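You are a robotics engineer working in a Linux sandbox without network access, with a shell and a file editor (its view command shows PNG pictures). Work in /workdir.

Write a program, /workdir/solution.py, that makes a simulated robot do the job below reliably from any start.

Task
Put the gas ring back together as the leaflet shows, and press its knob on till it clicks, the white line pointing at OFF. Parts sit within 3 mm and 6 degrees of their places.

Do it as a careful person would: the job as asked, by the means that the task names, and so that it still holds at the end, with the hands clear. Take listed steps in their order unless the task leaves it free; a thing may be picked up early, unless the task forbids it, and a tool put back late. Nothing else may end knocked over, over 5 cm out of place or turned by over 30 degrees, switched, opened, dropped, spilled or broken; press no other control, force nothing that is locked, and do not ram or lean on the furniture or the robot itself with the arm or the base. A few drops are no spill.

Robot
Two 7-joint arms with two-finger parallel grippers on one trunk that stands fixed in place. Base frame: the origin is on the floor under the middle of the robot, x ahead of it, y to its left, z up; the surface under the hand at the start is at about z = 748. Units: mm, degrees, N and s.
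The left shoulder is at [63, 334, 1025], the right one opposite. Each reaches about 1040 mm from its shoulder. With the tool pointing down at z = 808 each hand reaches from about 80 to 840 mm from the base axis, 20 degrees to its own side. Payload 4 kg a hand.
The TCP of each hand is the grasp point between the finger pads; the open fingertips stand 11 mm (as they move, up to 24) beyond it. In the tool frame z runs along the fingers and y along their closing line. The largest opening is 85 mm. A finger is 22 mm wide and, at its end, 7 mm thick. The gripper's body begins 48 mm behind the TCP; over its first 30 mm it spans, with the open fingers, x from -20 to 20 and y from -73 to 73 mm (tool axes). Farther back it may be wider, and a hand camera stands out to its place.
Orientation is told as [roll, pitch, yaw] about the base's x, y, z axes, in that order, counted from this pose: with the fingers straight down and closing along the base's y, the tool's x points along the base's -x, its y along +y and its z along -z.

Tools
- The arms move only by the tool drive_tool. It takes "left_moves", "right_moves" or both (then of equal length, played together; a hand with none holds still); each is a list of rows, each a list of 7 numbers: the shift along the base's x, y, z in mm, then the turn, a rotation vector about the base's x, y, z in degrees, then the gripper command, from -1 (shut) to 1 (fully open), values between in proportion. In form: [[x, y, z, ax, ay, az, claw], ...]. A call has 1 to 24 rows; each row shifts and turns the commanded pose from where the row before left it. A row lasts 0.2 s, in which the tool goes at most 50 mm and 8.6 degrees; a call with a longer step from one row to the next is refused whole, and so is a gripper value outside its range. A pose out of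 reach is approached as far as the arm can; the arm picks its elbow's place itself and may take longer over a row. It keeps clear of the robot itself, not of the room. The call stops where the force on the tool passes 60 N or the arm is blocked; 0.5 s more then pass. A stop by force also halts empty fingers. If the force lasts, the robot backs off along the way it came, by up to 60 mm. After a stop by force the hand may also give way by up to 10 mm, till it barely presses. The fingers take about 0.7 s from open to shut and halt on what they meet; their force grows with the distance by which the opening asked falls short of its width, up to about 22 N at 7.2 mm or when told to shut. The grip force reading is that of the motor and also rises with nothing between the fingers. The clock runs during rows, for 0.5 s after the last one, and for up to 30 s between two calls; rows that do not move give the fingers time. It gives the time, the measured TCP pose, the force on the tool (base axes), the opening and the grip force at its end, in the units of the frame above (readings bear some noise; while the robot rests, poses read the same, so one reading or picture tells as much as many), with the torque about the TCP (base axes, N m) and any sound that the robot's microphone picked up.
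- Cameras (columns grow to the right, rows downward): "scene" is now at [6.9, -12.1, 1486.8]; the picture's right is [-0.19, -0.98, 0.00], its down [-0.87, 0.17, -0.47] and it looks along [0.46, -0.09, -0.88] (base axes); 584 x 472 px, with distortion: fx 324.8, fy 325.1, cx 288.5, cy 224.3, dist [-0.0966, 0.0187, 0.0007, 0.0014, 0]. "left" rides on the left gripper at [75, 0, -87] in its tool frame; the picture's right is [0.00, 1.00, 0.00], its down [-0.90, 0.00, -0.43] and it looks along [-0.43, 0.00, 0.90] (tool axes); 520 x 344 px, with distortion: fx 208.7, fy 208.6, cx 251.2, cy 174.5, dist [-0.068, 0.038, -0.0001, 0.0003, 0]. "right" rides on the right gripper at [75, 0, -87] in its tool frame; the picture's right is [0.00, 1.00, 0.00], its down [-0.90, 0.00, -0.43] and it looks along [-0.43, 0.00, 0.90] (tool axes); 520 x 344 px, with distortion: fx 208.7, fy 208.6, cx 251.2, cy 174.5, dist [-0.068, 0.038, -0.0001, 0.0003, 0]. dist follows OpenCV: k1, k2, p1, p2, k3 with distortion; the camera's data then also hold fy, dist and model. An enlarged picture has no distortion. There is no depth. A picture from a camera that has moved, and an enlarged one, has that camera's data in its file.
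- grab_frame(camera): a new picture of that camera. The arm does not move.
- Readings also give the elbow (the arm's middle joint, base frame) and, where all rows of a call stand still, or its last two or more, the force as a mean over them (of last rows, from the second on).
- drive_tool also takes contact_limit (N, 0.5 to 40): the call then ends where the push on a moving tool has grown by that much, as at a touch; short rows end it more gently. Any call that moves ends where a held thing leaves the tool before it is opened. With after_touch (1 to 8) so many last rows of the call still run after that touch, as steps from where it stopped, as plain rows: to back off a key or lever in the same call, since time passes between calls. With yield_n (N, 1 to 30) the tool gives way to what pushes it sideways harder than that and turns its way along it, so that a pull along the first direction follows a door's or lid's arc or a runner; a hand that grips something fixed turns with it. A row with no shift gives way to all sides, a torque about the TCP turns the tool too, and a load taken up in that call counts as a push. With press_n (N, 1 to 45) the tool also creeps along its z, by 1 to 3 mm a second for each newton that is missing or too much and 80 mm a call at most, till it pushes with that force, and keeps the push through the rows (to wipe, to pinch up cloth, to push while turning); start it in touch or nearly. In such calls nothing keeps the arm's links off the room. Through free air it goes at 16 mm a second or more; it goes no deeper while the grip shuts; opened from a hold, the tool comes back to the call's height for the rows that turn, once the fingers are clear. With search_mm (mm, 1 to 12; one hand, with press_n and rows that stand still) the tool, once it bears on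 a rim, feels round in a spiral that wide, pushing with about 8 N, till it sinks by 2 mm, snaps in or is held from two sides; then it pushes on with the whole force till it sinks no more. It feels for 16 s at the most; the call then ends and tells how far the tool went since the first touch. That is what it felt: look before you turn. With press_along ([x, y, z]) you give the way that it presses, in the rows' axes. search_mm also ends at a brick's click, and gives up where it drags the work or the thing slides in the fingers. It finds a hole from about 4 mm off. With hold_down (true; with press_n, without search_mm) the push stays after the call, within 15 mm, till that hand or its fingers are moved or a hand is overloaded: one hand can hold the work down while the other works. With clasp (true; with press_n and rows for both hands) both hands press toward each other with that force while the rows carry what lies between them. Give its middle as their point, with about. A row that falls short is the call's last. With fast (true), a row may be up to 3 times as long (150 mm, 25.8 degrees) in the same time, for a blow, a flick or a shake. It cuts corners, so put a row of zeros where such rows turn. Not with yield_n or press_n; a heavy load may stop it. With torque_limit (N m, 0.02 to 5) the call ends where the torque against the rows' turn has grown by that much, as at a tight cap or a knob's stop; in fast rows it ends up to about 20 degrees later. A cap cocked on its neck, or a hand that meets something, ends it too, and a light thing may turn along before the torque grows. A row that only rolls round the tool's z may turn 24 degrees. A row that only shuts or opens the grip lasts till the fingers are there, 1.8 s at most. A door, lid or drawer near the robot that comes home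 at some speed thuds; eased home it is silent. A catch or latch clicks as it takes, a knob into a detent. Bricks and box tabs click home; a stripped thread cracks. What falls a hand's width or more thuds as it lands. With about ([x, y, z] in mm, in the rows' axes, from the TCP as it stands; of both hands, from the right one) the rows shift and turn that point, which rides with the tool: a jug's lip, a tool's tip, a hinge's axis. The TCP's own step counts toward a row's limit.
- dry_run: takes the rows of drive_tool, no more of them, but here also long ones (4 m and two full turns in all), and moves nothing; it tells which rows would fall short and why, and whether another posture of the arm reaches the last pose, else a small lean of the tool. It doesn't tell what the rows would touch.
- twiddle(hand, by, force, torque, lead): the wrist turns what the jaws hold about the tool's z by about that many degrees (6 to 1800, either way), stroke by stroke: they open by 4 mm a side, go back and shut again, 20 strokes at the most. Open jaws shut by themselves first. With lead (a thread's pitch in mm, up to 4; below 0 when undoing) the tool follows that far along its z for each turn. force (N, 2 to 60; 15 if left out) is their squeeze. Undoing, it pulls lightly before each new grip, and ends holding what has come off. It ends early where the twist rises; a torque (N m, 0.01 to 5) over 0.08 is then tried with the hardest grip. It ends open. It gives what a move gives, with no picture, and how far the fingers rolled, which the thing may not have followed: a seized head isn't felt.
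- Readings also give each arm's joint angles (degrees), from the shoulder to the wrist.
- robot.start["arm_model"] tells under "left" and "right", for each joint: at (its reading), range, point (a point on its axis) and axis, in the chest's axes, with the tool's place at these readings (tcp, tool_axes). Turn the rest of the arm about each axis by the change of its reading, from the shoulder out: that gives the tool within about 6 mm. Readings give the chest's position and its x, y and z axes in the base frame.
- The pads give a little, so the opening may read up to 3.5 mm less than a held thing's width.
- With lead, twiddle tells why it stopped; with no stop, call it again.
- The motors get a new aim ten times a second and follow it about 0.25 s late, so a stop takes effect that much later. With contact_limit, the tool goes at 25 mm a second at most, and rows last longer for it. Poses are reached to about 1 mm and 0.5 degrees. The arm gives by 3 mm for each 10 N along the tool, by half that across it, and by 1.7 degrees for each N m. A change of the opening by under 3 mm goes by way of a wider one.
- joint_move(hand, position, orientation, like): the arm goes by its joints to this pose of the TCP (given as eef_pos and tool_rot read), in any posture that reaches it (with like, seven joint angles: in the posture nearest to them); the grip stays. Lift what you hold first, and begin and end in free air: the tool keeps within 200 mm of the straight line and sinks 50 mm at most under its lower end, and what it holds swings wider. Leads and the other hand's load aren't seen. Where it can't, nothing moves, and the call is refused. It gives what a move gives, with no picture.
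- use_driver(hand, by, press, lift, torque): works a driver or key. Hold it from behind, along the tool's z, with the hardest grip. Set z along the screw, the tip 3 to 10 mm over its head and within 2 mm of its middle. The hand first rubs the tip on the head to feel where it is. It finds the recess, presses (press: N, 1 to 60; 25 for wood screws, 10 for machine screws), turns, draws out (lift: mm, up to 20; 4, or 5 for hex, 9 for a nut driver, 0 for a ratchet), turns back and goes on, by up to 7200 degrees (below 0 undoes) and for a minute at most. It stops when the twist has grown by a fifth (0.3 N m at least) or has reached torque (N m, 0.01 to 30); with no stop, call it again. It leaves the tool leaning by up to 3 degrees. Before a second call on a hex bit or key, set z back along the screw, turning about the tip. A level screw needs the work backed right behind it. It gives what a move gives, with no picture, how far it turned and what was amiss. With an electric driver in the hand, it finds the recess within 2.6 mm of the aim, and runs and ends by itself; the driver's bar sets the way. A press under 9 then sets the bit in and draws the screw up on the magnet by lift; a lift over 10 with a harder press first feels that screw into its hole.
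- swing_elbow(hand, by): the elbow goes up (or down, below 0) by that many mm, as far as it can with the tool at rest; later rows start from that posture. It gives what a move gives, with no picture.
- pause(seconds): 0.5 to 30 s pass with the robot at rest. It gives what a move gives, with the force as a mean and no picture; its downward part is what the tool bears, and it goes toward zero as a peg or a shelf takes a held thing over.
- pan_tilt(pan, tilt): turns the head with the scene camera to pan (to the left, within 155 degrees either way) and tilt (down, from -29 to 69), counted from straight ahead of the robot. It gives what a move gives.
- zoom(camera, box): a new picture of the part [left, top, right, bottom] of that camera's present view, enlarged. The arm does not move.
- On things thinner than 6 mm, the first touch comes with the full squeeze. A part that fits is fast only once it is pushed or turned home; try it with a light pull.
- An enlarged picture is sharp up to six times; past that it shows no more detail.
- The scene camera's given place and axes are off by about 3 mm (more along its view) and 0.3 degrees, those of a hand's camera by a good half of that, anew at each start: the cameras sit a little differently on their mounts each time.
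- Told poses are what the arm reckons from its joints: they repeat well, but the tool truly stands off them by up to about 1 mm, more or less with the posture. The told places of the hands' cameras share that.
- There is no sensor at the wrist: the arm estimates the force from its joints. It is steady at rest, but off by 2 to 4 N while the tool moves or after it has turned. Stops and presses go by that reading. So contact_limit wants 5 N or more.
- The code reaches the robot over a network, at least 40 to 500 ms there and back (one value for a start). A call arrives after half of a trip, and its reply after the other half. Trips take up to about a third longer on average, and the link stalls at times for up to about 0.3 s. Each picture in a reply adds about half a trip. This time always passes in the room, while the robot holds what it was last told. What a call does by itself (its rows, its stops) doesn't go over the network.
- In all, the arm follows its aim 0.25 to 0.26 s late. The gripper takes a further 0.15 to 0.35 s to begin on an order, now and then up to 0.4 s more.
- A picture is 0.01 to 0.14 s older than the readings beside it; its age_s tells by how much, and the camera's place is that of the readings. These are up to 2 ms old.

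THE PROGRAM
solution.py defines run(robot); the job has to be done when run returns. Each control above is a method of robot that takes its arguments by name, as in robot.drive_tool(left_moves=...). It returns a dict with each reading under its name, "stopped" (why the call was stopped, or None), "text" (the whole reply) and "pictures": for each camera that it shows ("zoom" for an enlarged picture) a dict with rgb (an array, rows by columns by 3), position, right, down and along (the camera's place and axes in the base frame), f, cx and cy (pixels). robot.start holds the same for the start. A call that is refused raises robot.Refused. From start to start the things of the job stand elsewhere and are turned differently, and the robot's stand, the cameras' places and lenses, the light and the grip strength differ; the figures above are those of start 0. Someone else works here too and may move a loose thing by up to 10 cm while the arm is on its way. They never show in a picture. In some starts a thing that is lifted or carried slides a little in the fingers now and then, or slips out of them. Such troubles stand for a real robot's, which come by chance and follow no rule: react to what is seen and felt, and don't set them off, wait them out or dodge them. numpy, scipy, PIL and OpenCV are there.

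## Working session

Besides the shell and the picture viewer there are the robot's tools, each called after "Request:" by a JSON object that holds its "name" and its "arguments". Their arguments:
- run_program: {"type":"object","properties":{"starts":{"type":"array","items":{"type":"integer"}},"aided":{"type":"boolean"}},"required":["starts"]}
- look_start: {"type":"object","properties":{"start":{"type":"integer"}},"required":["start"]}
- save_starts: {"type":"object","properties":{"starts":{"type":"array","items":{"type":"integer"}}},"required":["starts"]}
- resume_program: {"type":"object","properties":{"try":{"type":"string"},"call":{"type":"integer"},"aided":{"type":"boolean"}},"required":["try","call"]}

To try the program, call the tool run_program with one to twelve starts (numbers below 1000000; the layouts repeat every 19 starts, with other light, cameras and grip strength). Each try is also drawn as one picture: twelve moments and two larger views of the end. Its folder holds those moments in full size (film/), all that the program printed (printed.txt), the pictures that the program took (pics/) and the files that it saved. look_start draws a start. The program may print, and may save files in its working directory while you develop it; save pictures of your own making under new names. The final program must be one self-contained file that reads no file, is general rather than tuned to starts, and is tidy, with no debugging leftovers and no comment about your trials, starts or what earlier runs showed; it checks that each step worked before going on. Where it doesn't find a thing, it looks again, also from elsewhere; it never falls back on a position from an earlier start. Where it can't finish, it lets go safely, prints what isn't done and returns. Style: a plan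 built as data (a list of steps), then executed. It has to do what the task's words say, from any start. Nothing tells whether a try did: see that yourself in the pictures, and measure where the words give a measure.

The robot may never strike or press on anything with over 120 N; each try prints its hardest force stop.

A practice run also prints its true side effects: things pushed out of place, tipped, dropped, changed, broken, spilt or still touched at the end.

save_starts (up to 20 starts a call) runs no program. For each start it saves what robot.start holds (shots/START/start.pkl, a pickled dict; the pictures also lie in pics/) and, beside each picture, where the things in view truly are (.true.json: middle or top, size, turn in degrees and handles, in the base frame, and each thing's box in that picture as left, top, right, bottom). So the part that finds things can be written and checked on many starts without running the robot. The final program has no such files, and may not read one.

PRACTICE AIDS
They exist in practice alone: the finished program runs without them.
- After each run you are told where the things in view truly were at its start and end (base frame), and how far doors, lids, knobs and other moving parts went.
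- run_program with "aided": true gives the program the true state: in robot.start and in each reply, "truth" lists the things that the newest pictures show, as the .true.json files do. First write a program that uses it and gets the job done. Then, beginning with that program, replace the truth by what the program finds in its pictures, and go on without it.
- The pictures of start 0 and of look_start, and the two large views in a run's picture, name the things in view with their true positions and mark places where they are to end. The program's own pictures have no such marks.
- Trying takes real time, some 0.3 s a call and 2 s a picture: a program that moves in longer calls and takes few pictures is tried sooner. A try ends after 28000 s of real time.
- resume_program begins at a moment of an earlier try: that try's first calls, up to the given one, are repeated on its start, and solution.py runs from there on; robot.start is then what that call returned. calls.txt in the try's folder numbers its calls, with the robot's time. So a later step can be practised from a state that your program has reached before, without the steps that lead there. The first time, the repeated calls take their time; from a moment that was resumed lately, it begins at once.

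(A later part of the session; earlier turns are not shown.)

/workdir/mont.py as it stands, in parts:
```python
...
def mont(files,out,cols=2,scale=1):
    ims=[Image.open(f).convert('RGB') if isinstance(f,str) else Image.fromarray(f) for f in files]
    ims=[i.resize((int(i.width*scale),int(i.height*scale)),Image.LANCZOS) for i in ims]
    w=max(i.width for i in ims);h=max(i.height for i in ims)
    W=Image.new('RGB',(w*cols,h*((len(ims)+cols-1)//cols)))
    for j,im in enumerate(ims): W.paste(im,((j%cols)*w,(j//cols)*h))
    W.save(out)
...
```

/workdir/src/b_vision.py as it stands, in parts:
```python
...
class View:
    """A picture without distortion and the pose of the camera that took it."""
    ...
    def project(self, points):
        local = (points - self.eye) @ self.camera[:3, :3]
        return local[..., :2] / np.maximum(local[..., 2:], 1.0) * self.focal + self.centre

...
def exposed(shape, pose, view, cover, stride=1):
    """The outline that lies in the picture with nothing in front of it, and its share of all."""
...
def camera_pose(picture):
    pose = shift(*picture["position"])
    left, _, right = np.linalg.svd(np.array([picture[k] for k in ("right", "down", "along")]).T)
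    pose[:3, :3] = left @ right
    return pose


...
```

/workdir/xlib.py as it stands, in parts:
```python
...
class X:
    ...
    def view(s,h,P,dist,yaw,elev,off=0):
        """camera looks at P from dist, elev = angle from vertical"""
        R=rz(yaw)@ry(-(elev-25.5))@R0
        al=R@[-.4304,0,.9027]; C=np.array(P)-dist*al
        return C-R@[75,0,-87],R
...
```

```bash
cd /workdir; ls; ls src dev runs; cat src/a_shapes.py
```

```text
__pycache__
dev
mont.py
pics
runs
shots
solution.py
src
start0
xlib.py
dev:
m1.py
m2.py
m3.py
m4.py
m5.py
m6.py
meas.py

runs:
002_start2
003_start2
004_start1
005_start1
006_start1
007_start0
007_start12
007_start13
007_start14
007_start15
007_start17
007_start2
007_start4
007_start6
007_start7
007_start8
007_start9

src:
a_shapes.py
b_vision.py
"""Put the gas ring together as its leaflet shows and press the knob on.

Every thing has a small model made of edges and solids. The edges are fitted to enlarged
pictures to measure a pose; the solids tell what is hidden and what a hand would hit.
PLAN lists the leaflet's steps. Each step finds its part, grips it, measures how it lies in
the fingers, lowers it onto its seat and looks whether it sits there.
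Units are mm, degrees and N; poses are 4 x 4 matrices in the robot's base frame.
"""
from dataclasses import dataclass
from functools import lru_cache

import cv2
import numpy as np
from numpy.linalg import inv, norm
from scipy.spatial.transform import Rotation

TABLE_Z = 748.0
X, Y, Z = np.eye(3)


# ---------------------------------------------------------------------------------- poses

def shift(x=0.0, y=0.0, z=0.0):
    pose = np.eye(4)
    pose[:3, 3] = x, y, z
    return pose


def turn(vector):
    """The rotation by a rotation vector in degrees."""
    pose = np.eye(4)
    pose[:3, :3] = cv2.Rodrigues(np.radians(np.asarray(vector, float)))[0]
    return pose


def apply(pose, points):
    return np.asarray(points) @ pose[:3, :3].T + pose[:3, 3]


def nudged(pose, step=(0, 0, 0), spin=(0, 0, 0)):
    """The pose shifted along, and turned in place about, the base's axes."""
    result = turn(spin) @ pose
    result[:3, 3] = pose[:3, 3] + step
    return result


def difference(goal, pose):
    """The shift and the rotation vector that take pose to goal."""
    spin = Rotation.from_matrix(goal[:3, :3] @ pose[:3, :3].T).as_rotvec(degrees=True)
    return goal[:3, 3] - pose[:3, 3], spin


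def angle_between(a, b):
    return np.degrees(np.arccos(np.clip(a @ b / (norm(a) * norm(b)), -1, 1)))


def heading(pose):
    """The turn about the vertical that is left when the tilt is taken out."""
    return np.degrees(np.arctan2(pose[1, 0] - pose[0, 1], pose[0, 0] + pose[1, 1]))


def wrapped(angle, period=360.0):
    return (angle + period / 2) % period - period / 2


def compass(count):
    """Level unit vectors, evenly spread."""
    angle = np.arange(count) * 2 * np.pi / count
    return np.c_[np.cos(angle), np.sin(angle), np.zeros(count)]


def lattice(*axes):
    return np.stack(np.meshgrid(*axes, indexing="ij"), -1).reshape(-1, len(axes))


def centred(reach, step):
    count = int(round(reach / step))
    return np.arange(-count, count + 1) * float(step)


# --------------------------------------------------------------------------------- shapes

class Shape:
    """Edges to look for in pictures, and solids (tubes and blocks) that fill space."""

    def __init__(self, *members):
        """Members are (shape, pose) pairs that make up this shape."""
        self.edges = np.empty((0, 11))           # point, tangent, outward, rounding, weight
        self.tubes = np.empty((0, 4))            # inner radius, outer radius, half height, bevel
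        self.blocks = np.empty((0, 4))           # three half sizes, bevel
        self.into_tubes = np.empty((0, 4, 4))
        self.into_blocks = np.empty((0, 4, 4))
        for shape, pose in members:
            edges = shape.edges.copy()
            edges[:, :9] = (edges[:, :9].reshape(-1, 3) @ pose[:3, :3].T).reshape(-1, 9)
            edges[:, :3] += pose[:3, 3]
            self.edges = np.vstack([self.edges, edges])
            self.tubes = np.vstack([self.tubes, shape.tubes])
            self.blocks = np.vstack([self.blocks, shape.blocks])
            self.into_tubes = np.vstack([self.into_tubes, shape.into_tubes @ inv(pose)])
            self.into_blocks = np.vstack([self.into_blocks, shape.into_blocks @ inv(pose)])

    def _add_edge(self, points, tangents, outward, rounding, weight):
        rows = np.empty((len(points), 11))
        rows[:, :3], rows[:, 3:6], rows[:, 6:9] = points, tangents, outward
        rows[:, 9], rows[:, 10] = rounding, weight
        self.edges = np.vstack([self.edges, rows])

    def circles(self, profile, at=(0, 0), count=48, weight=1.0):
        """Level circles through the (radius, height) corners of a turned profile."""
        ring = compass(count)
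        for radius, height in profile:
            self._add_edge(ring * radius + [*at, height], np.cross(Z, ring), 0, 0, weight)

    def line(self, start, end, count, rounding=0.0, outward=(0, 0, 0), weight=1.0):
        """A straight edge; with rounding, the axis of a rod or of a rounded corner."""
        start, along = np.asarray(start, float), np.subtract(end, start)
        points = start + (np.arange(count)[:, None] + 0.5) / count * along
        outward = np.divide(outward, max(norm(outward), 1e-9))
        self._add_edge(points, along / norm(along), outward, rounding, weight)

    def polygon(self, corners, count, weight=1.0):
        for start, end in zip(corners, np.roll(corners, -1, axis=0)):
            self.line(start, end, count, weight=weight)

    def tube(self, inner, outer, low, high, at=(0, 0), bevel=0.5):
        self.tubes = np.vstack([self.tubes, [inner or -outer, outer, (high - low) / 2, bevel]])
        self.into_tubes = np.vstack([self.into_tubes, [inv(shift(*at, (low + high) / 2))]])

    def block(self, corner, opposite, bevel=0.4):
        self.blocks = np.vstack([self.blocks, [*abs(np.subtract(opposite, corner)) / 2, bevel]])
        self.into_blocks = np.vstack([self.into_blocks, [shift(*np.add(corner, opposite) / -2)]])

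    def rounded_block(self, low, high, rounding, counts, weight=1.0):
        """A block with the outlines of its rounded upper and upright corners."""
        self.block(low, high, bevel=0.35 * rounding)
        (x0, y0, z0), (x1, y1, z1) = np.add(low, rounding), np.subtract(high, rounding)
        for y, side in ((y0, -Y), (y1, Y)):
            self.line((x0, y, z1), (x1, y, z1), counts[0], rounding, side + Z, weight)
        for x, end in ((x0, -X), (x1, X)):
            self.line((x, y0, z1), (x, y1, z1), counts[1], rounding, end + Z, weight)
            for y, side in ((y0, -Y), (y1, Y)):
                self.line((x, y, z0), (x, y, z1), counts[2], rounding, side + end, weight)

    @staticmethod
    def _local(frames, points):
        """Coordinates as [axis, solid, point] in each solid's own frame."""
        return (frames[:, :3, :3] @ np.transpose(points) + frames[:, :3, 3:]).transpose(1, 0, 2)

    def hides(self, points, eye, grow=0.0):
        """Which points have a solid between them and the eye."""
        def span(start, ray, half):
            ray = np.where(abs(ray) < 1e-9, 1e-9, ray)
            first, second = (-half - start) / ray, (half - start) / ray
            return np.maximum(np.minimum(first, second), 0), np.minimum(np.maximum(first, second), 1)

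        start = self._local(self.into_tubes, points)
        ray = self._local(self.into_tubes, [eye]) - start
        inner, outer, half, bevel = self.tubes.T[..., None]
        enter, leave = span(start[2], ray[2], half - bevel + grow)
        nearest = -(start[0] * ray[0] + start[1] * ray[1]) / (ray[0] ** 2 + ray[1] ** 2 + 1e-9)
        first, middle, last = ((start[0] + t * ray[0]) ** 2 + (start[1] + t * ray[1]) ** 2
                               for t in (enter, np.clip(nearest, enter, leave), leave))
        in_tube = ((enter < leave) & (middle < (outer - bevel + grow) ** 2)
                   & (np.sqrt(np.maximum(first, last)) > inner + bevel - grow))
        start = self._local(self.into_blocks, points)
        ray = self._local(self.into_blocks, [eye]) - start
        enter, leave = span(start, ray, (self.blocks.T[:3] - self.blocks.T[3] + grow)[..., None])
        return in_tube.any(0) | (enter.max(0) < leave.min(0)).any(0)

    def distance(self, points):
        """How far each point is from the nearest solid (below zero inside one)."""
        def signed(excess):
            return np.sqrt((np.maximum(excess, 0) ** 2).sum(0)) + np.minimum(excess.max(0), 0)

        local = self._local(self.into_tubes, points)
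        inner, outer, half, _ = self.tubes.T[..., None]
        radius = np.hypot(local[0], local[1])
        tubes = signed(np.stack([np.maximum(inner - radius, radius - outer), abs(local[2]) - half]))
        blocks = signed(abs(self._local(self.into_blocks, points)) - self.blocks.T[:3, :, None])
        return np.vstack([tubes, blocks]).min(0, initial=1e3)

    def outline(self, pose, eye, stride=1):
        """The edge points that face the eye, with their tangents and weights, in the base frame."""
        eye = apply(inv(pose), eye)
        edges = self.edges[::stride]
        rods = edges[edges[:, 9] > 0]
        tangent, rounding = rods[:, 3:6], rods[:, 9:10]
        sight = eye - rods[:, :3]
        sight -= tangent * (sight * tangent).sum(1, keepdims=True)
        depth = np.maximum(norm(sight, axis=1, keepdims=True), rounding + 1e-6)
        rows = [edges[edges[:, 9] == 0]]
        for side in (-1, 1):
            normal = (sight * rounding + side * np.cross(tangent, sight)
                      * np.sqrt(depth ** 2 - rounding ** 2)) / depth ** 2
            grazed = rods.copy()
            grazed[:, :3] += rounding * normal
            rows.append(grazed[(normal * rods[:, 6:9]).sum(1) >= 0.7 * norm(rods[:, 6:9], axis=1)])
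        rows = np.vstack(rows)
        rows = rows[~self.hides(rows[:, :3], eye)]
        return apply(pose, rows[:, :3]), rows[:, 3:6] @ pose[:3, :3].T, rows[:, 10]


def fourfold(shape, start=0.0):
    return Shape(*[(shape, turn(Z * (start + 90 * k))) for k in range(4)])


BODY_HEIGHT, BOARD_HEIGHT = 60.0, 12.0
SHAFT = (-147.2, 0.0)


def body_shape(socket=98.1, socket_outer=10.9, socket_inner=6.1, socket_height=4.0, plate=43.6,
               plate_top=41.6, plate_height=7.0, jet=12.0, jet_top=10.6, jet_height=22.0,
               nozzle=7.8, igniter_at=36.4, igniter=3.4, shaft_height=14.0, washer_height=1.5):
    """The origin is on the top under the burner; x runs from the knob's shaft to the burner."""
    rubber = Shape()
    rubber.circles([(socket_outer, 0), (socket_outer, socket_height - 0.6), (socket_inner, 0),
                    (socket_inner, socket_height - 0.3)], (socket, 0), 20)
    rubber.tube(socket_inner, socket_outer, 0, socket_height, (socket, 0))
    shape = fourfold(rubber, 45)
    shape.rounded_block((-180, -125, -BODY_HEIGHT), (110, 125, 0), 6, (24, 20, 2), 0.5)
    shape.circles([(plate, 0)], weight=0.5)
    shape.circles([(plate, plate_height - 2), (plate_top, plate_height)])
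    shape.tube(0, plate, -1, plate_height, bevel=1.1)
    shape.circles([(jet, plate_height), (jet, jet_height - 1.4), (jet_top, jet_height),
                   (nozzle, jet_height)], count=24)
    shape.line((0, 0, plate_height), (0, 0, jet_height - 1.4), 4, jet)
    shape.tube(0, jet, 0, jet_height, bevel=0.8)
    shape.line((0, -igniter_at, 9), (0, -igniter_at, 32), 8, igniter)
    shape.tube(0, igniter, 0, 35, (0, -igniter_at))
    shape.circles([(9, 0), (9, washer_height)], SHAFT, 24)
    shape.tube(0, 9, -1, washer_height, SHAFT, 0.2)
    shape.circles([(3, shaft_height - 1), (2, shaft_height)], SHAFT, 12)
    shape.line((*SHAFT, 2), (*SHAFT, shaft_height - 1), 8, 3.0)
    shape.tube(0, 3, 0, shaft_height, SHAFT, 0.55)
    shape.polygon([(-124, 0, 0), (-117.7, 3.2, 0), (-117.7, -3.2, 0)], 4)
    return shape


def dish_shape(rim=78.0, rim_inner=76.0, height=13.5, wall_foot=75.8, wall_low=5.0, foot=76.5,
               floor_edge=74.0, floor=1.8, hole=44.6, hole_height=1.8):
    shape = Shape()
    shape.circles([(rim, height), (rim_inner, height), (wall_foot, wall_low), (hole, hole_height)],
                  count=72)
    shape.circles([(foot, 0), (floor_edge, floor)], count=72, weight=0.4)
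    shape.tube(76, 78, 3, height, bevel=0.3)
    shape.tube(hole, 76, 0, 1.8, bevel=0.3)
    return shape


def head_shape(radius=28.0, shoulder=16.0, spigot=17.2, height=22.0, bore=12.5, chamfer=0.8,
               lug_at=36.4, lug=8.3, lug_height=7.5, lug_bore=4.3):
    """x points at the lug that goes over the igniter."""
    shape = Shape()
    shape.circles([(radius, chamfer), (radius, shoulder - chamfer), (radius - chamfer, shoulder),
                   (spigot, shoulder), (spigot, height - chamfer), (spigot - chamfer, height),
                   (bore + chamfer, height), (bore, height - chamfer)])
    shape.circles([(bore, chamfer)], count=24)
    shape.line((0, 0, 1), (0, 0, shoulder - 1), 5, radius)
    shape.tube(bore, radius, 0, shoulder)
    shape.tube(bore, spigot, 0, height)
    shape.circles([(lug, chamfer), (lug, lug_height - chamfer), (lug - chamfer, lug_height),
                   (lug_bore + chamfer, lug_height), (lug_bore, lug_height - chamfer)],
                  (lug_at, 0), 20)
    shape.line((lug_at, 0, 1), (lug_at, 0, lug_height - 1), 3, lug)
    shape.tube(lug_bore, lug, 0, lug_height, (lug_at, 0))
    return shape


def crown_shape(radius=28.9, flange=4.0, shoulder=12.0, spigot=21.6, height=17.0, bore=17.8,
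                chamfer=0.7):
    shape = Shape()
    shape.circles([(radius, 0.4), (radius, flange), (spigot, height - chamfer),
                   (spigot - chamfer, height), (bore + chamfer, height), (bore, height - chamfer),
                   (bore, chamfer)])
    shape.circles([(radius - 0.4, shoulder), (spigot, shoulder), (bore, flange)], weight=0.4)
    shape.tube(bore, radius, 0, shoulder, bevel=0.6)
    shape.tube(bore, spigot, 0, height, bevel=0.45)
    return shape


def cap_shape(radius=28.5, foot=28.4, side=9.0):
    shape = Shape()
    shape.circles([(foot, 0.4), (radius, side)], count=90)
    shape.line((0, 0, 1), (0, 0, side - 1), 4, radius)
    shape.tube(0, radius, 0, side, bevel=0.3)
    shape.tube(0, 20, 5, 11, bevel=0.8)
    return shape


def support_shape(outer=102.0, inner=94.2, ring_low=17.0, ring_high=24.5, half=3.0, tip=34.4,
                  step=49.5, under=47.0, ledge=54.0, top=62.0, leg=92.5, leg_outer=103.0,
                  foot_at=98.1, foot=5.2):
    """x runs along one of the four arms."""
    arm = Shape()
    corners = [(leg_outer, ring_high + 2), (leg_outer, top), (step, top), (step, ledge),
               (tip, ledge), (tip, under), (leg, under), (leg, ring_high + 2)]
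    for (x0, z0), (x1, z1), count in zip(corners, corners[1:], (8, 12, 3, 4, 3, 12, 6)):
        for y in (-half, half):
            arm.line((x0, y, z0), (x1, y, z1), count)
    for x, z in corners[1:6]:
        arm.line((x, -half, z), (x, half, z), 2)
    arm.block((tip, -half, under), (leg_outer, half, ledge))
    arm.block((step, -half, under), (leg_outer, half, top))
    arm.block((leg, -half, ring_low), (leg_outer, half, top))
    arm.line((foot_at, 0, 1), (foot_at, 0, ring_low), 6, foot)
    arm.circles([(foot - 0.2, 0.5)], (foot_at, 0), 12)
    arm.tube(0, foot, 0, ring_low, (foot_at, 0))
    shape = fourfold(arm)
    shape.circles([(r, z) for r in (inner, outer) for z in (ring_low, ring_high)], count=90)
    shape.tube(inner, outer, ring_low, ring_high)
    return shape


def trivet_shape(outer=48.0, inner=42.3, height=12.0, chamfer=0.6, half=2.5, spoke_low=0.5):
    """x runs along one of the four spokes."""
    spoke = Shape()
    for y in (-half, half):
        spoke.line((4, y, height), (inner - 1, y, height), 12)
        spoke.line((4, y, spoke_low), (inner - 1, y, spoke_low), 12, weight=0.6)
    spoke.block((0, -half, spoke_low), (inner + 1, half, height))
    shape = fourfold(spoke)
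    shape.circles([(outer, height - chamfer), (outer - chamfer, height),
                   (inner + chamfer / 2, height - chamfer / 2)], count=64)
    shape.circles([(outer, chamfer), (inner, chamfer)], count=64, weight=0.6)
    shape.tube(inner, outer, 0, height, bevel=0.45)
    return shape


def knob_shape(foot=17.0, neck=15.5, shoulder=14.0, length=15.0, half=5.5, height=28.0,
               rounding=2.5, mark_from=2.0, mark_to=12.7, mark_half=1.5):
    """x runs along the white line, toward the end that it points at."""
    shape = Shape()
    shape.circles([(foot, 0.1), (neck, shoulder)], count=60)
    for share in (0.2, 0.4, 0.6, 0.8):
        shape.line((0, 0, share * shoulder - 1), (0, 0, share * shoulder + 1), 1,
                   foot + share * (neck - foot))
    shape.tube(0, neck, 0, shoulder, bevel=0.2)
    shape.tube(0, (foot + neck) / 2, 0, shoulder / 2, bevel=0.1)
    shape.rounded_block((-length, -half, shoulder - 2), (length, half, height), rounding, (14, 4, 7))
    for y in (-mark_half, mark_half):
        shape.line((mark_from, y, height), (mark_to, y, height), 8, weight=2.0)
    for x in (mark_from, mark_to):
        shape.line((x, -mark_half, height), (x, mark_half, height), 3, weight=2.0)
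    return shape


def board_shape():
    """The origin is in the middle of its top; y runs along its length."""
    shape = Shape()
    shape.polygon([(-169, -379, 0), (169, -379, 0), (169, 379, 0), (-169, 379, 0)], 40)
    shape.block((-170, -380, -BOARD_HEIGHT), (170, 380, 0))
    return shape


def leaflet_shape(lean=28.0, height=300.0):
    """The origin is in the middle of its lower edge; it leans back toward x."""
    sheet = Shape()
    sheet.polygon([(0, -210, 0), (0, 210, 0), (0, 210, height), (0, -210, height)], 30)
    sheet.block((0, -210, 0), (4, 210, height))
    shape = Shape((sheet, turn(Y * lean)))
    shape.block((100, -210, 0), (195, 210, 180), bevel=40)
    return shape


FULL_OPENING = 85.2


def fingertip(opening):
    """How far the fingertips stand beyond the TCP at this opening."""
    return 11.0 + 57.0 * (np.sqrt(1 - (opening / 114 - 0.08) ** 2) - 0.745)


@lru_cache(None)
def pad_shape(gap=42.6, thick=7.6, half=11.0, tip=11.0, length=37.5, rounding=4.5):
    """The outlines of the fully open finger pads, in the tool frame."""
    pad = Shape()
    arc = [(np.sin(a), np.cos(a)) for a in np.radians([0, 30, 60, 90])]
    side = [(half - rounding + rounding * s, tip - rounding + rounding * c) for s, c in arc]
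    side.append((half, tip - length))
    path = side[::-1] + [(-x, z) for x, z in side]
    for (x0, z0), (x1, z1), count in zip(path, path[1:], (16, 2, 2, 2, 10, 2, 2, 2, 16)):
        pad.line((x0, 0, z0), (x1, 0, z1), count)
    shape = Shape((pad, shift(y=gap)), (pad, shift(y=-gap)))
    for sign in (-1, 1):
        inside, outside = sign * gap, sign * (gap + thick)
        shape.line((half, outside, tip - length), (half, outside, tip - rounding), 16)
        shape.line((half - rounding, inside, tip - rounding),
                   (half - rounding, outside, tip - rounding), 8, rounding, X + Z)
    return shape


@lru_cache(None)
def gripper_shape(opening):
    """What the gripper hides from its own camera, in the tool frame."""
    shape, inner, tip = Shape(), opening / 2, fingertip(opening)
    for sign in (-1, 1):
        shape.block((-11, sign * inner, tip - 38), (11, sign * (inner + 7.6), tip))
        shape.block((-8, sign * inner, tip - 45), (8, sign * (inner + 14), tip - 6))
        shape.block((-15, sign * (inner - 4), -70), (15, sign * (inner + 33), tip - 37))
        shape.block((-20, sign * max(inner - 22, 2), -90), (20, sign * (inner + 36), tip - 52))
    shape.block((-20, -40, -100), (20, 40, -48))
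    return shape


@lru_cache(None)
def gripper_points(opening):
    """Points on the gripper, its camera and the wrist, in the tool frame."""
    inner, tip = opening / 2, fingertip(opening)
    across = (-11, -5.5, 0, 5.5, 11)
    finger = [lattice((-7, 0, 7), (inner, inner + 4, inner + 7.5), [tip]),
              lattice(across, (inner, inner + 7.5), tip - np.array([4, 9, 15, 22, 30])),
              lattice((-8, 0, 8), [inner + 14], tip - np.array([7, 13, 20, 28, 36])),
              lattice((-14, 0, 14), [inner + 24], [tip - 40])]
    for share in np.linspace(0, 1, 6):
        outer = (1 - share) * (inner + 34) + share * (65 + opening / 11)
        finger.append(lattice((-14, 0, 14), [outer], [(1 - share) * (tip - 45) - share * 88]))
    finger = np.vstack(finger)
    return np.vstack([finger, finger * (1, -1, 1),
                      lattice((-20, 0, 20), centred(30, 15), [-48]),
                      lattice((45, 60, 72, 84, 96), (-15, 0, 15), (-83, -105)),
                      lattice((-48, -35), (-17, 0, 17), [-80]),
                      lattice((60, 82), centred(45, 22.5), (-130, -155)),
                      *[compass(12) * 48 + (0, 0, z) for z in (-95, -140, -190, -240)]])
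```

```bash
cd /workdir; cat src/b_vision.py; cat solution.py; cat xlib.py; cat mont.py
```

```text
# --------------------------------------------------------------------------------- vision

class View:
    """A picture without distortion and the pose of the camera that took it."""

    def __init__(self, rgb, camera, focal, centre, screen=None):
        self.rgb = rgb.astype(np.float32)
        self.camera, self.eye = camera, camera[:3, 3]
        self.focal, self.centre = focal, np.asarray(centre, float)
        self.screen = screen or Shape()          # what the robot itself puts in the way
        self.size = np.array(rgb.shape[1::-1])
        self._cache = {}

    def project(self, points):
        local = (points - self.eye) @ self.camera[:3, :3]
        return local[..., :2] / np.maximum(local[..., 2:], 1.0) * self.focal + self.centre

    def shows(self, points, border=3):
        pixels = self.project(points)
        return ((pixels > border) & (pixels < self.size - 1 - border)).all(-1)

    def scale(self, point):
        """Pixels to the mm at this point."""
        return self.focal / max((point - self.eye) @ self.camera[:3, 2], 1.0)

    def normals(self, points, tangents):
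        along = self.project(points + 0.1 * tangents) - self.project(points)
        return along[:, ::-1] * (-1, 1) / (norm(along, axis=1, keepdims=True) + 1e-12)

    def reduced(self, factor):
        """This view made smaller by about that factor."""
        level = int(np.clip(round(2 * np.log2(factor)), 0, 8))
        if level and level not in self._cache:
            ratio = 2 ** (-level / 2)
            rgb = cv2.resize(self.rgb, None, fx=ratio, fy=ratio, interpolation=cv2.INTER_AREA)
            self._cache[level] = View(rgb, self.camera, self.focal * ratio,
                                      (self.centre + 0.5) * ratio - 0.5, self.screen)
        return self._cache[level] if level else self

    @property
    def gradients(self):
        """Per pixel: the colour gradient's products xx, xy and yy, and the brightness."""
        if "gradients" not in self._cache:
            smooth = cv2.GaussianBlur(self.rgb, (0, 0), 0.7)
            dx, dy = (cv2.Scharr(smooth, cv2.CV_32F, *order) / 32 for order in ((1, 0), (0, 1)))
            self._cache["gradients"] = np.dstack([(dx * dx).sum(2), (dx * dy).sum(2),
                                                  (dy * dy).sum(2), smooth.mean(2) + 25])
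        return self._cache["gradients"]

    @property
    def edge_maps(self):
        """For each of eight directions: how clearly an edge of that direction passes nearby."""
        if "edges" not in self._cache:
            xx, xy, yy, light = self.gradients.transpose(2, 0, 1)
            power = np.hypot(xx - yy, 2 * xy) / light ** 2
            angle = np.arctan2(2 * xy, xx - yy)
            strength = power / (power + 0.1 ** 2)
            maps = np.array([cv2.GaussianBlur(cv2.dilate(
                strength * np.maximum(np.cos(angle - k * np.pi / 4), 0), np.ones((2, 2))), (0, 0), 0.8)
                for k in range(8)])
            maps -= 0.7 * maps.mean(0)
            maps[:, [0, -1]] = maps[:, :, [0, -1]] = 0
            self._cache["edges"] = maps
        return self._cache["edges"]

    @property
    def colours(self):
        """Per pixel: the logarithms of the brightness and of red over blue."""
        if "colours" not in self._cache:
            rgb = cv2.GaussianBlur(self.rgb, (0, 0), 1.0) + 12
            self._cache["colours"] = np.log(np.dstack([rgb.mean(2), rgb[..., 0] / rgb[..., 2]]))
        return self._cache["colours"]

    def sample(self, image, points):
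        pixels = np.clip(np.rint(self.project(points)).astype(int), 0, self.size - 1)
        return image[pixels[..., 1], pixels[..., 0]]

    def nearest_edges(self, pixels, normals, blur):
        """The signed way from each pixel to the edges near it, and how sure that match is."""
        ways = centred(3 * blur + 1, 0.5)
        spots = (pixels[:, None] + ways[:, None] * normals[:, None]).astype(np.float32)
        xx, xy, yy, light = cv2.remap(self.gradients, spots, None, cv2.INTER_LINEAR).transpose(2, 0, 1)
        nx, ny = normals.T[..., None]
        across = np.maximum(nx * nx * xx + 2 * nx * ny * xy + ny * ny * yy, 0)
        power = np.maximum(across - 3 * (xx + yy - across), 0) / np.maximum(light, 1) ** 2
        across = np.sqrt(across)
        before, here, after = across[:, :-2], across[:, 1:-1], across[:, 2:]
        peak = (here > before) & (here >= after)
        ways = ways[1:-1] + 0.25 * peak * (before - after) / np.minimum(before - 2 * here + after, -1e-9)
        votes = peak * (power / (power + 0.06 ** 2))[:, 1:-1] * np.exp(-0.5 * (ways / blur) ** 2)
        return (votes * ways).sum(1) / (votes.sum(1) + 1e-9), votes.max(1)


@dataclass
class Sighting:
    pose: np.ndarray
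    match: float     # the share of the edges in plain view that the picture confirms
    seen: float      # the share of the edges that is in plain view


def exposed(shape, pose, view, cover, stride=1):
    """The outline that lies in the picture with nothing in front of it, and its share of all."""
    points, tangents, weights = shape.outline(pose, view.eye, stride)
    free = view.shows(points) & ~view.screen.hides(points, view.eye, 1.5)
    if cover is not None:
        free &= ~cover.hides(points, view.eye, 0.3)
    return points[free], tangents[free], weights[free], weights[free].sum() / weights.sum()


def fit(shape, pose, views, cover=None, reach=2.0, slack=(10, 10, 10, 10, 10, 10)):
    """Pull the shape's edges onto those in the views, from up to about twice reach away.

    Slack says how far the pose may stray along and about the base's axes."""
    start, stiffness = pose, 1 / np.square(np.array(slack, float))
    blurs = [reach / 2 ** k for k in range(8) if reach / 2 ** k > 0.3] + [0.22]
    for blur in blurs:
        outlines = [exposed(shape, pose, view, cover) for view in views]
        anchor = inv(pose)
        for _ in range(4):
            normal = np.diag(stiffness)
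            pull = stiffness * np.concatenate(difference(start, pose))
            motion, confirmed, total = pose @ anchor, 0.0, 1e-9
            for view, (points, tangents, weights, _) in zip(views, outlines):
                if len(points) < 10:
                    continue
                points, tangents = apply(motion, points), tangents @ motion[:3, :3].T
                view = view.reduced(blur * view.scale(points.mean(0)) / 2.2)
                width = max(blur * view.scale(points.mean(0)), 0.9)
                pixels, normals = view.project(points), view.normals(points, tangents)
                ways, sure = view.nearest_edges(pixels, normals, width)
                slant = -(normals * (pixels - view.centre)).sum(1) / view.focal
                depth = (points - view.eye) @ view.camera[:3, 2]
                rate = np.c_[normals, slant] @ view.camera[:3, :3].T * (view.focal / depth)[:, None]
                rate = np.c_[rate, np.radians(np.cross(points - pose[:3, 3], rate))]
                trust = weights * sure / (sure + 0.2) / (2 * width) ** 2
                normal = normal + rate.T @ (rate * trust[:, None])
                pull = pull + 1.25 * rate.T @ (trust * ways)
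                confirmed, total = confirmed + weights @ sure, total + weights.sum()
            step = np.linalg.solve(normal, pull)
            pose = nudged(pose, step[:3], step[3:])
            if abs(step).max() < 0.04 * blur:
                break
    return Sighting(pose, confirmed / total, max(outline[3] for outline in outlines))


def scan(shape, poses, offsets, view, grain, cover=None, keep=3):
    """Try each pose at each offset on a picture of about grain mm a pixel; return the best."""
    view = view.reduced(grain * view.scale(poses[0][:3, 3]))
    maps, results = view.edge_maps, []
    steps = (offsets @ view.camera[:3, :3]).astype(np.float32)
    for pose in poses:
        points, tangents, weights, seen = exposed(shape, pose, view, cover, 1 + len(shape.edges) // 250)
        if seen < 0.1:
            continue
        normals = view.normals(points, tangents)
        bins = np.rint(np.arctan2(normals[:, 1], normals[:, 0]) * 8 / np.pi).astype(int) % 8
        local = ((points - view.eye) @ view.camera[:3, :3]).astype(np.float32)
        zoom = view.focal / (local[:, 2] + steps[:, 2:])
        columns, rows = (np.clip((local[:, k] + steps[:, k:k + 1]) * zoom + float(view.centre[k] + 0.5),
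                                 0, int(view.size[k]) - 1).astype(np.int32) for k in (0, 1))
        scores = maps[bins, rows, columns] @ weights / weights.sum() * min(1.0, 0.5 + seen)
        best = scores.argmax()
        results.append((scores[best], nudged(pose, offsets[best])))
    results.sort(key=lambda result: -result[0])
    return [pose for _, pose in results[:keep]]


def spots(view, places, probe, count):
    """The places at which a round patch stands out most from what lies beside it."""
    tint, pairs = probe
    places = places[view.shows(places, 0)]
    image = view.colours @ np.array(tint, np.float32)
    scores = np.zeros(len(places))
    for on, off, height in pairs:
        for way in compass(12):
            contrast = (view.sample(image, places + on * way + height * Z)
                        - view.sample(image, places + off * way + height * Z))
            scores += np.clip(contrast / 0.45, -1, 1) / (12 * len(pairs))
    found = []
    while len(found) < count and scores.size and scores.max() > 0.25:
        best = scores.argmax()
        near = (scores > scores[best] - 0.03) & (norm(places - places[best], axis=1) < 15)
        found.append((scores[best], places[near].mean(0)))
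        scores[norm(places - places[best], axis=1) < 24] = 0
    return found


def camera_pose(picture):
    pose = shift(*picture["position"])
    left, _, right = np.linalg.svd(np.array([picture[k] for k in ("right", "down", "along")]).T)
    pose[:3, :3] = left @ right
    return pose


def enlarge(robot, name, lens, camera, points):
    """An enlarged picture of these points from the camera with this lens and pose."""
    height, width = lens["rgb"].shape[:2]
    local = apply(inv(camera), points)
    flat = np.clip(local[:, :2] / np.maximum(local[:, 2:], 1.0), -1.3, 1.3)
    square = (flat ** 2).sum(1, keepdims=True)
    k1, k2 = lens["dist"][:2]
    pixels = flat * (1 + k1 * square + k2 * square ** 2) * lens["f"] + (lens["cx"], lens["cy"])
    size = np.array([width, height])
    low, high = np.clip(pixels.min(0), 0, size - 1), np.clip(pixels.max(0), 0, size - 1)
    half = np.maximum((high - low) / 2, size / 13)
    middle = np.clip((low + high) / 2, half, size - 1 - half)
    box = [int(v) for v in np.rint([*(middle - half), *(middle + half)])]
    return robot.zoom(camera=name, box=box)["pictures"]["zoom"]


import sys; sys.path.insert(0,'/workdir')
from xlib import *
exec(open('/workdir/src/a_shapes.py').read()); exec(open('/workdir/src/b_vision.py').read())
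def run(robot):
    x=X_(robot); out={}
    for h,s in(('left',1),('right',-1)):
        q=robot.start[h+'_joint angles']
        x.move(h,[400,s*560,1050],rz(s*(np.sign(q[6])*-s*-1)*0)@R0 if 0 else rz(0)@R0) if 0 else None
        p,R=x.pose(h)
        az0=np.degrees(np.arctan2(p[1]-s*334,p[0]-63)); az1=s*38
        x.move(h,[380,s*580,1050],rz(az1-az0)@R)
    r=robot.pan_tilt(pan=0,tilt=58); print(r['text'],r['pictures'].keys())
    lens=robot.grab_frame(camera='scene')['pictures']['scene']; cam=camera_pose(lens); out['lens']=lens
    out['wide']=enlarge(robot,'scene',lens,cam,lattice((150,1050),(-650,650),(750,))) 
    out['wide2']=enlarge(robot,'scene',lens,cam,np.vstack([lattice((150,800),(-650,650),(750,)),lattice((1000,),(-400,400),(1020,))]))
    out['tiles']=[enlarge(robot,'scene',lens,cam,lattice((170,790),(y-260,y+260),(750,))) for y in(-400,0,400)]
    out['close']={t['name']:enlarge(robot,'scene',lens,cam,np.array(t['centre'])+lattice(*[(-s*.7,s*.7) for s in t['size']])) for t in robot.start['truth'] if t['name'] in('burner head','flame crown','gas knob','burner cap')}
    B=[t for t in robot.start['truth'] if 'body' in t['name']][0]['centre']
    for h,s in(('left',1),('right',-1)):
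        p,R=x.pose(h); p0=p.copy()
        tgt=np.array([min(B[0],500)-40,B[1]+s*60,950]); az0=np.degrees(np.arctan2(p[1]-s*334,p[0]-63)); az1=np.degrees(np.arctan2(tgt[1]-s*334,tgt[0]-63))
        x.move(h,tgt,rz(az1-az0)@R); p,R1=x.pose(h); T=np.eye(4);T[:3,:3]=R1;T[:3,3]=p
        M=np.eye(4);M[:3,:3]=np.array([[0,1,0],[-.9026,0,-.4305],[-.4305,0,.9026]]).T;M[:3,3]=75,0,-87
        out[h]=[enlarge(robot,h,robot.start['pictures'][h],T@M,apply(T,lattice((-12,12),(k*40,k*52),(-28,13)))) for k in(-1,1)]; out[h+'w']=x.st[h+'_grip_width']; out[h+'T']=T
        x.move(h,p0,R)
    out['truth']=robot.grab_frame(camera='scene')['truth']
    pickle.dump(out,open('out.pkl','wb'))
import xlib; X_=xlib.X
import numpy as np, pickle, json
from scipy.spatial.transform import Rotation as Rot
R0=np.diag([-1.,1,-1])
def rz(d): return Rot.from_euler('z',d,degrees=True).as_matrix()
def ry(d): return Rot.from_euler('y',d,degrees=True).as_matrix()
def rx(d): return Rot.from_euler('x',d,degrees=True).as_matrix()
class X:
    def __init__(s,robot):
        s.r=robot; s.st=dict(robot.start); s.g={'left':1,'right':1}; s.log=[]
    def pose(s,h):
        return np.array(s.st[h+'_eef_pos']), Rot.from_euler('xyz',s.st[h+'_tool_rot'],degrees=True).as_matrix()@R0
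    def drive(s,h,rows,**k):
        r=s.r.drive_tool(**{h+'_moves':[[float(v) for v in x] for x in rows]},**k); s.st=r
        if r['stopped']: print('STOP',r['stopped'])
        return r
    def move(s,h,p,R,g=None,step=40,turn=0,**k):
        if g is not None: s.g[h]=g
        p0,Ra=s.pose(h)
        if turn:
            n=int(np.ceil(abs(turn)/8))
            while n>0:
                m=min(n,24); s.drive(h,[[0,0,0,0,0,np.sign(turn)*8,s.g[h]]]*m); n-=m
            p0,Ra=s.pose(h)
        d=np.array(p)-p0; w=Rot.from_matrix(R@Ra.T).as_rotvec(degrees=True)
        n=max(1,int(np.ceil(max(np.linalg.norm(d)/step,np.linalg.norm(w)/8))))
        left=n
        while left>0:
            m=min(left,24); r=s.drive(h,[[*(d/n),*(w/n),s.g[h]]]*m,**k); left-=m
            if r['stopped']: break
        p1,R1=s.pose(h)
        print(h,'t',r['t'],'err',np.round(p1-p,1),np.round(Rot.from_matrix(R1@R.T).as_rotvec(degrees=True),1),'q',r[h+'_joint angles'],'F',r[h+'_wrist_force'],'w',r[h+'_grip_width'])
        return r
    def zoom_at(s,cam,P,rad,tag=''):
        if cam=='scene':
            c=s.r.start['pictures']['scene']; C=c['position']; M=np.array([c['right'],c['down'],c['along']])
        else:
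            c=s.r.start['pictures'][cam] if cam in s.r.start['pictures'] else dict(f=208.7,cx=251,cy=174)
            p,R=s.pose(cam); C=p+R@[75,0,-87]; M=np.array([[0,1,0],[-.9027,0,-.4304],[-.4304,0,.9027]])@R.T
        q=M@(np.array(P)-C); u=c['cx']+c['f']*q[0]/q[2]; v=c['cy']+c['f']*q[1]/q[2]; h=c['f']*rad/q[2]
        W,H=(584,472) if cam=='scene' else (520,344)
        box=[int(max(0,u-h)),int(max(0,v-h)),int(min(W,u+h)),int(min(H,v+h))]
        r=s.r.zoom(camera=cam,box=box); z=r['pictures']['zoom']; z['tag']=tag; z['cam']=cam; z['box']=box; z['st']={k:v for k,v in s.st.items() if k not in('pictures','text')}
        s.log.append(z); return z
    def view(s,h,P,dist,yaw,elev,off=0):
        """camera looks at P from dist, elev = angle from vertical"""
        R=rz(yaw)@ry(-(elev-25.5))@R0
        al=R@[-.4304,0,.9027]; C=np.array(P)-dist*al
        return C-R@[75,0,-87],R
    def save(s,n='log.pkl'): pickle.dump(s.log,open(n,'wb'))
import sys
from PIL import Image
def mont(files,out,cols=2,scale=1):
    ims=[Image.open(f).convert('RGB') if isinstance(f,str) else Image.fromarray(f) for f in files]
    ims=[i.resize((int(i.width*scale),int(i.height*scale)),Image.LANCZOS) for i in ims]
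    w=max(i.width for i in ims);h=max(i.height for i in ims)
    W=Image.new('RGB',(w*cols,h*((len(ims)+cols-1)//cols)))
    for j,im in enumerate(ims): W.paste(im,((j%cols)*w,(j//cols)*h))
    W.save(out)
if __name__=='__main__':
    mont(sys.argv[4:],sys.argv[1],int(sys.argv[2]),float(sys.argv[3]))
```

```bash
cd /workdir; cat > dev/load.py <<'EOF'
import sys,pickle,glob,time,json
sys.path.insert(0,'/workdir')
from mont import mont
import os
for f in sorted(glob.glob('/workdir/src/[ab]_*.py')): exec(compile(open(f).read(),f,'exec'))
np.set_printoptions(precision=2,suppress=True,linewidth=160)
def V(p,screen=None): return View(p['rgb'],camera_pose(p),p['f'],(p['cx'],p['cy']),screen)
def draw(view,items,up=1,cover=None):
    im=cv2.resize(view.rgb.astype(np.uint8),None,fx=up,fy=up,interpolation=cv2.INTER_CUBIC)
    for k,(shape,pose) in enumerate(items):
        pts=exposed(shape,pose,view,cover)[0]
        if not len(pts): continue
        for u,v in (view.project(pts)+.5)*up-.5:
            cv2.circle(im,(int(round(u*8)),int(round(v*8))),6,[(255,0,0),(0,255,0),(0,255,255),(255,0,255),(255,255,0)][k%5],-1,cv2.LINE_AA,3)
    return im
STARTS=[0,2,4,6,7,8,9,12,13,14,15,17]
def D(s): return pickle.load(open(f'/workdir/runs/007_start{s}/out.pkl','rb'))
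EOF
cat > dev/t1.py <<'EOF'
exec(open('/workdir/dev/load.py').read())
d=D(0)
print(d['wide'].keys(), d['wide']['rgb'].shape, d['lens'].keys())
for t in d['truth']: print(t)
mont([D(s)['wide2']['rgb'] for s in STARTS],'pics/a.png',3,1)
mont([d['lens']['rgb'],d['wide']['rgb']]+[t['rgb'] for t in d['tiles']]+[d['left'][0]['rgb']],'pics/b.png',3,1)
EOF
python dev/t1.py
```

```text
dict_keys(['position', 'right', 'down', 'along', 'f', 'cx', 'cy', 'age_s', 'rgb']) (475, 584, 3) dict_keys(['position', 'right', 'down', 'along', 'f', 'cx', 'cy', 'fy', 'dist', 'model', 'age_s', 'rgb'])
{'name': 'gas ring body', 'centre': [399.0, -120.0, 807.0], 'size': [250.0, 306.0, 95.0], 'yaw': -88.0, 'tilt': 0, 'foot_top_z': [760.0, 855.0]}
{'name': 'drip dish', 'centre': [534.0, -428.0, 767.0], 'size': [156.0, 156.0, 14.0], 'yaw': -176.0, 'tilt': 0, 'foot_top_z': [760.0, 773.0]}
{'name': 'burner head', 'centre': [385.0, -508.0, 768.0], 'size': [73.0, 56.0, 22.0], 'yaw': -19.0, 'tilt': 26, 'foot_top_z': [741.0, 796.0]}
{'name': 'flame crown', 'centre': [237.0, -493.0, 766.0], 'size': [58.0, 58.0, 17.0], 'yaw': -134.0, 'tilt': 20, 'foot_top_z': [746.0, 786.0]}
{'name': 'burner cap', 'centre': [224.0, 102.0, 765.0], 'size': [57.0, 57.0, 11.0], 'yaw': -104.0, 'tilt': 0, 'foot_top_z': [760.0, 771.0]}
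{'name': 'pan support', 'centre': [409.0, 231.0, 791.0], 'size': [204.0, 204.0, 62.0], 'yaw': -30.0, 'tilt': 0, 'foot_top_z': [760.0, 822.0]}
{'name': 'coffee pot trivet', 'centre': [308.0, -330.0, 766.0], 'size': [96.0, 96.0, 12.0], 'yaw': -88.0, 'tilt': 0, 'foot_top_z': [760.0, 772.0]}
{'name': 'gas knob', 'centre': [228.0, 189.0, 774.0], 'size': [34.0, 34.0, 28.0], 'yaw': -139.0, 'tilt': 0, 'foot_top_z': [760.0, 788.0]}
{'name': 'linen box', 'centre': [475.0, 852.0, 770.0], 'size': [224.0, 488.0, 45.0], 'yaw': -90.0, 'tilt': 0, 'foot_top_z': [748.0, 793.0]}
```

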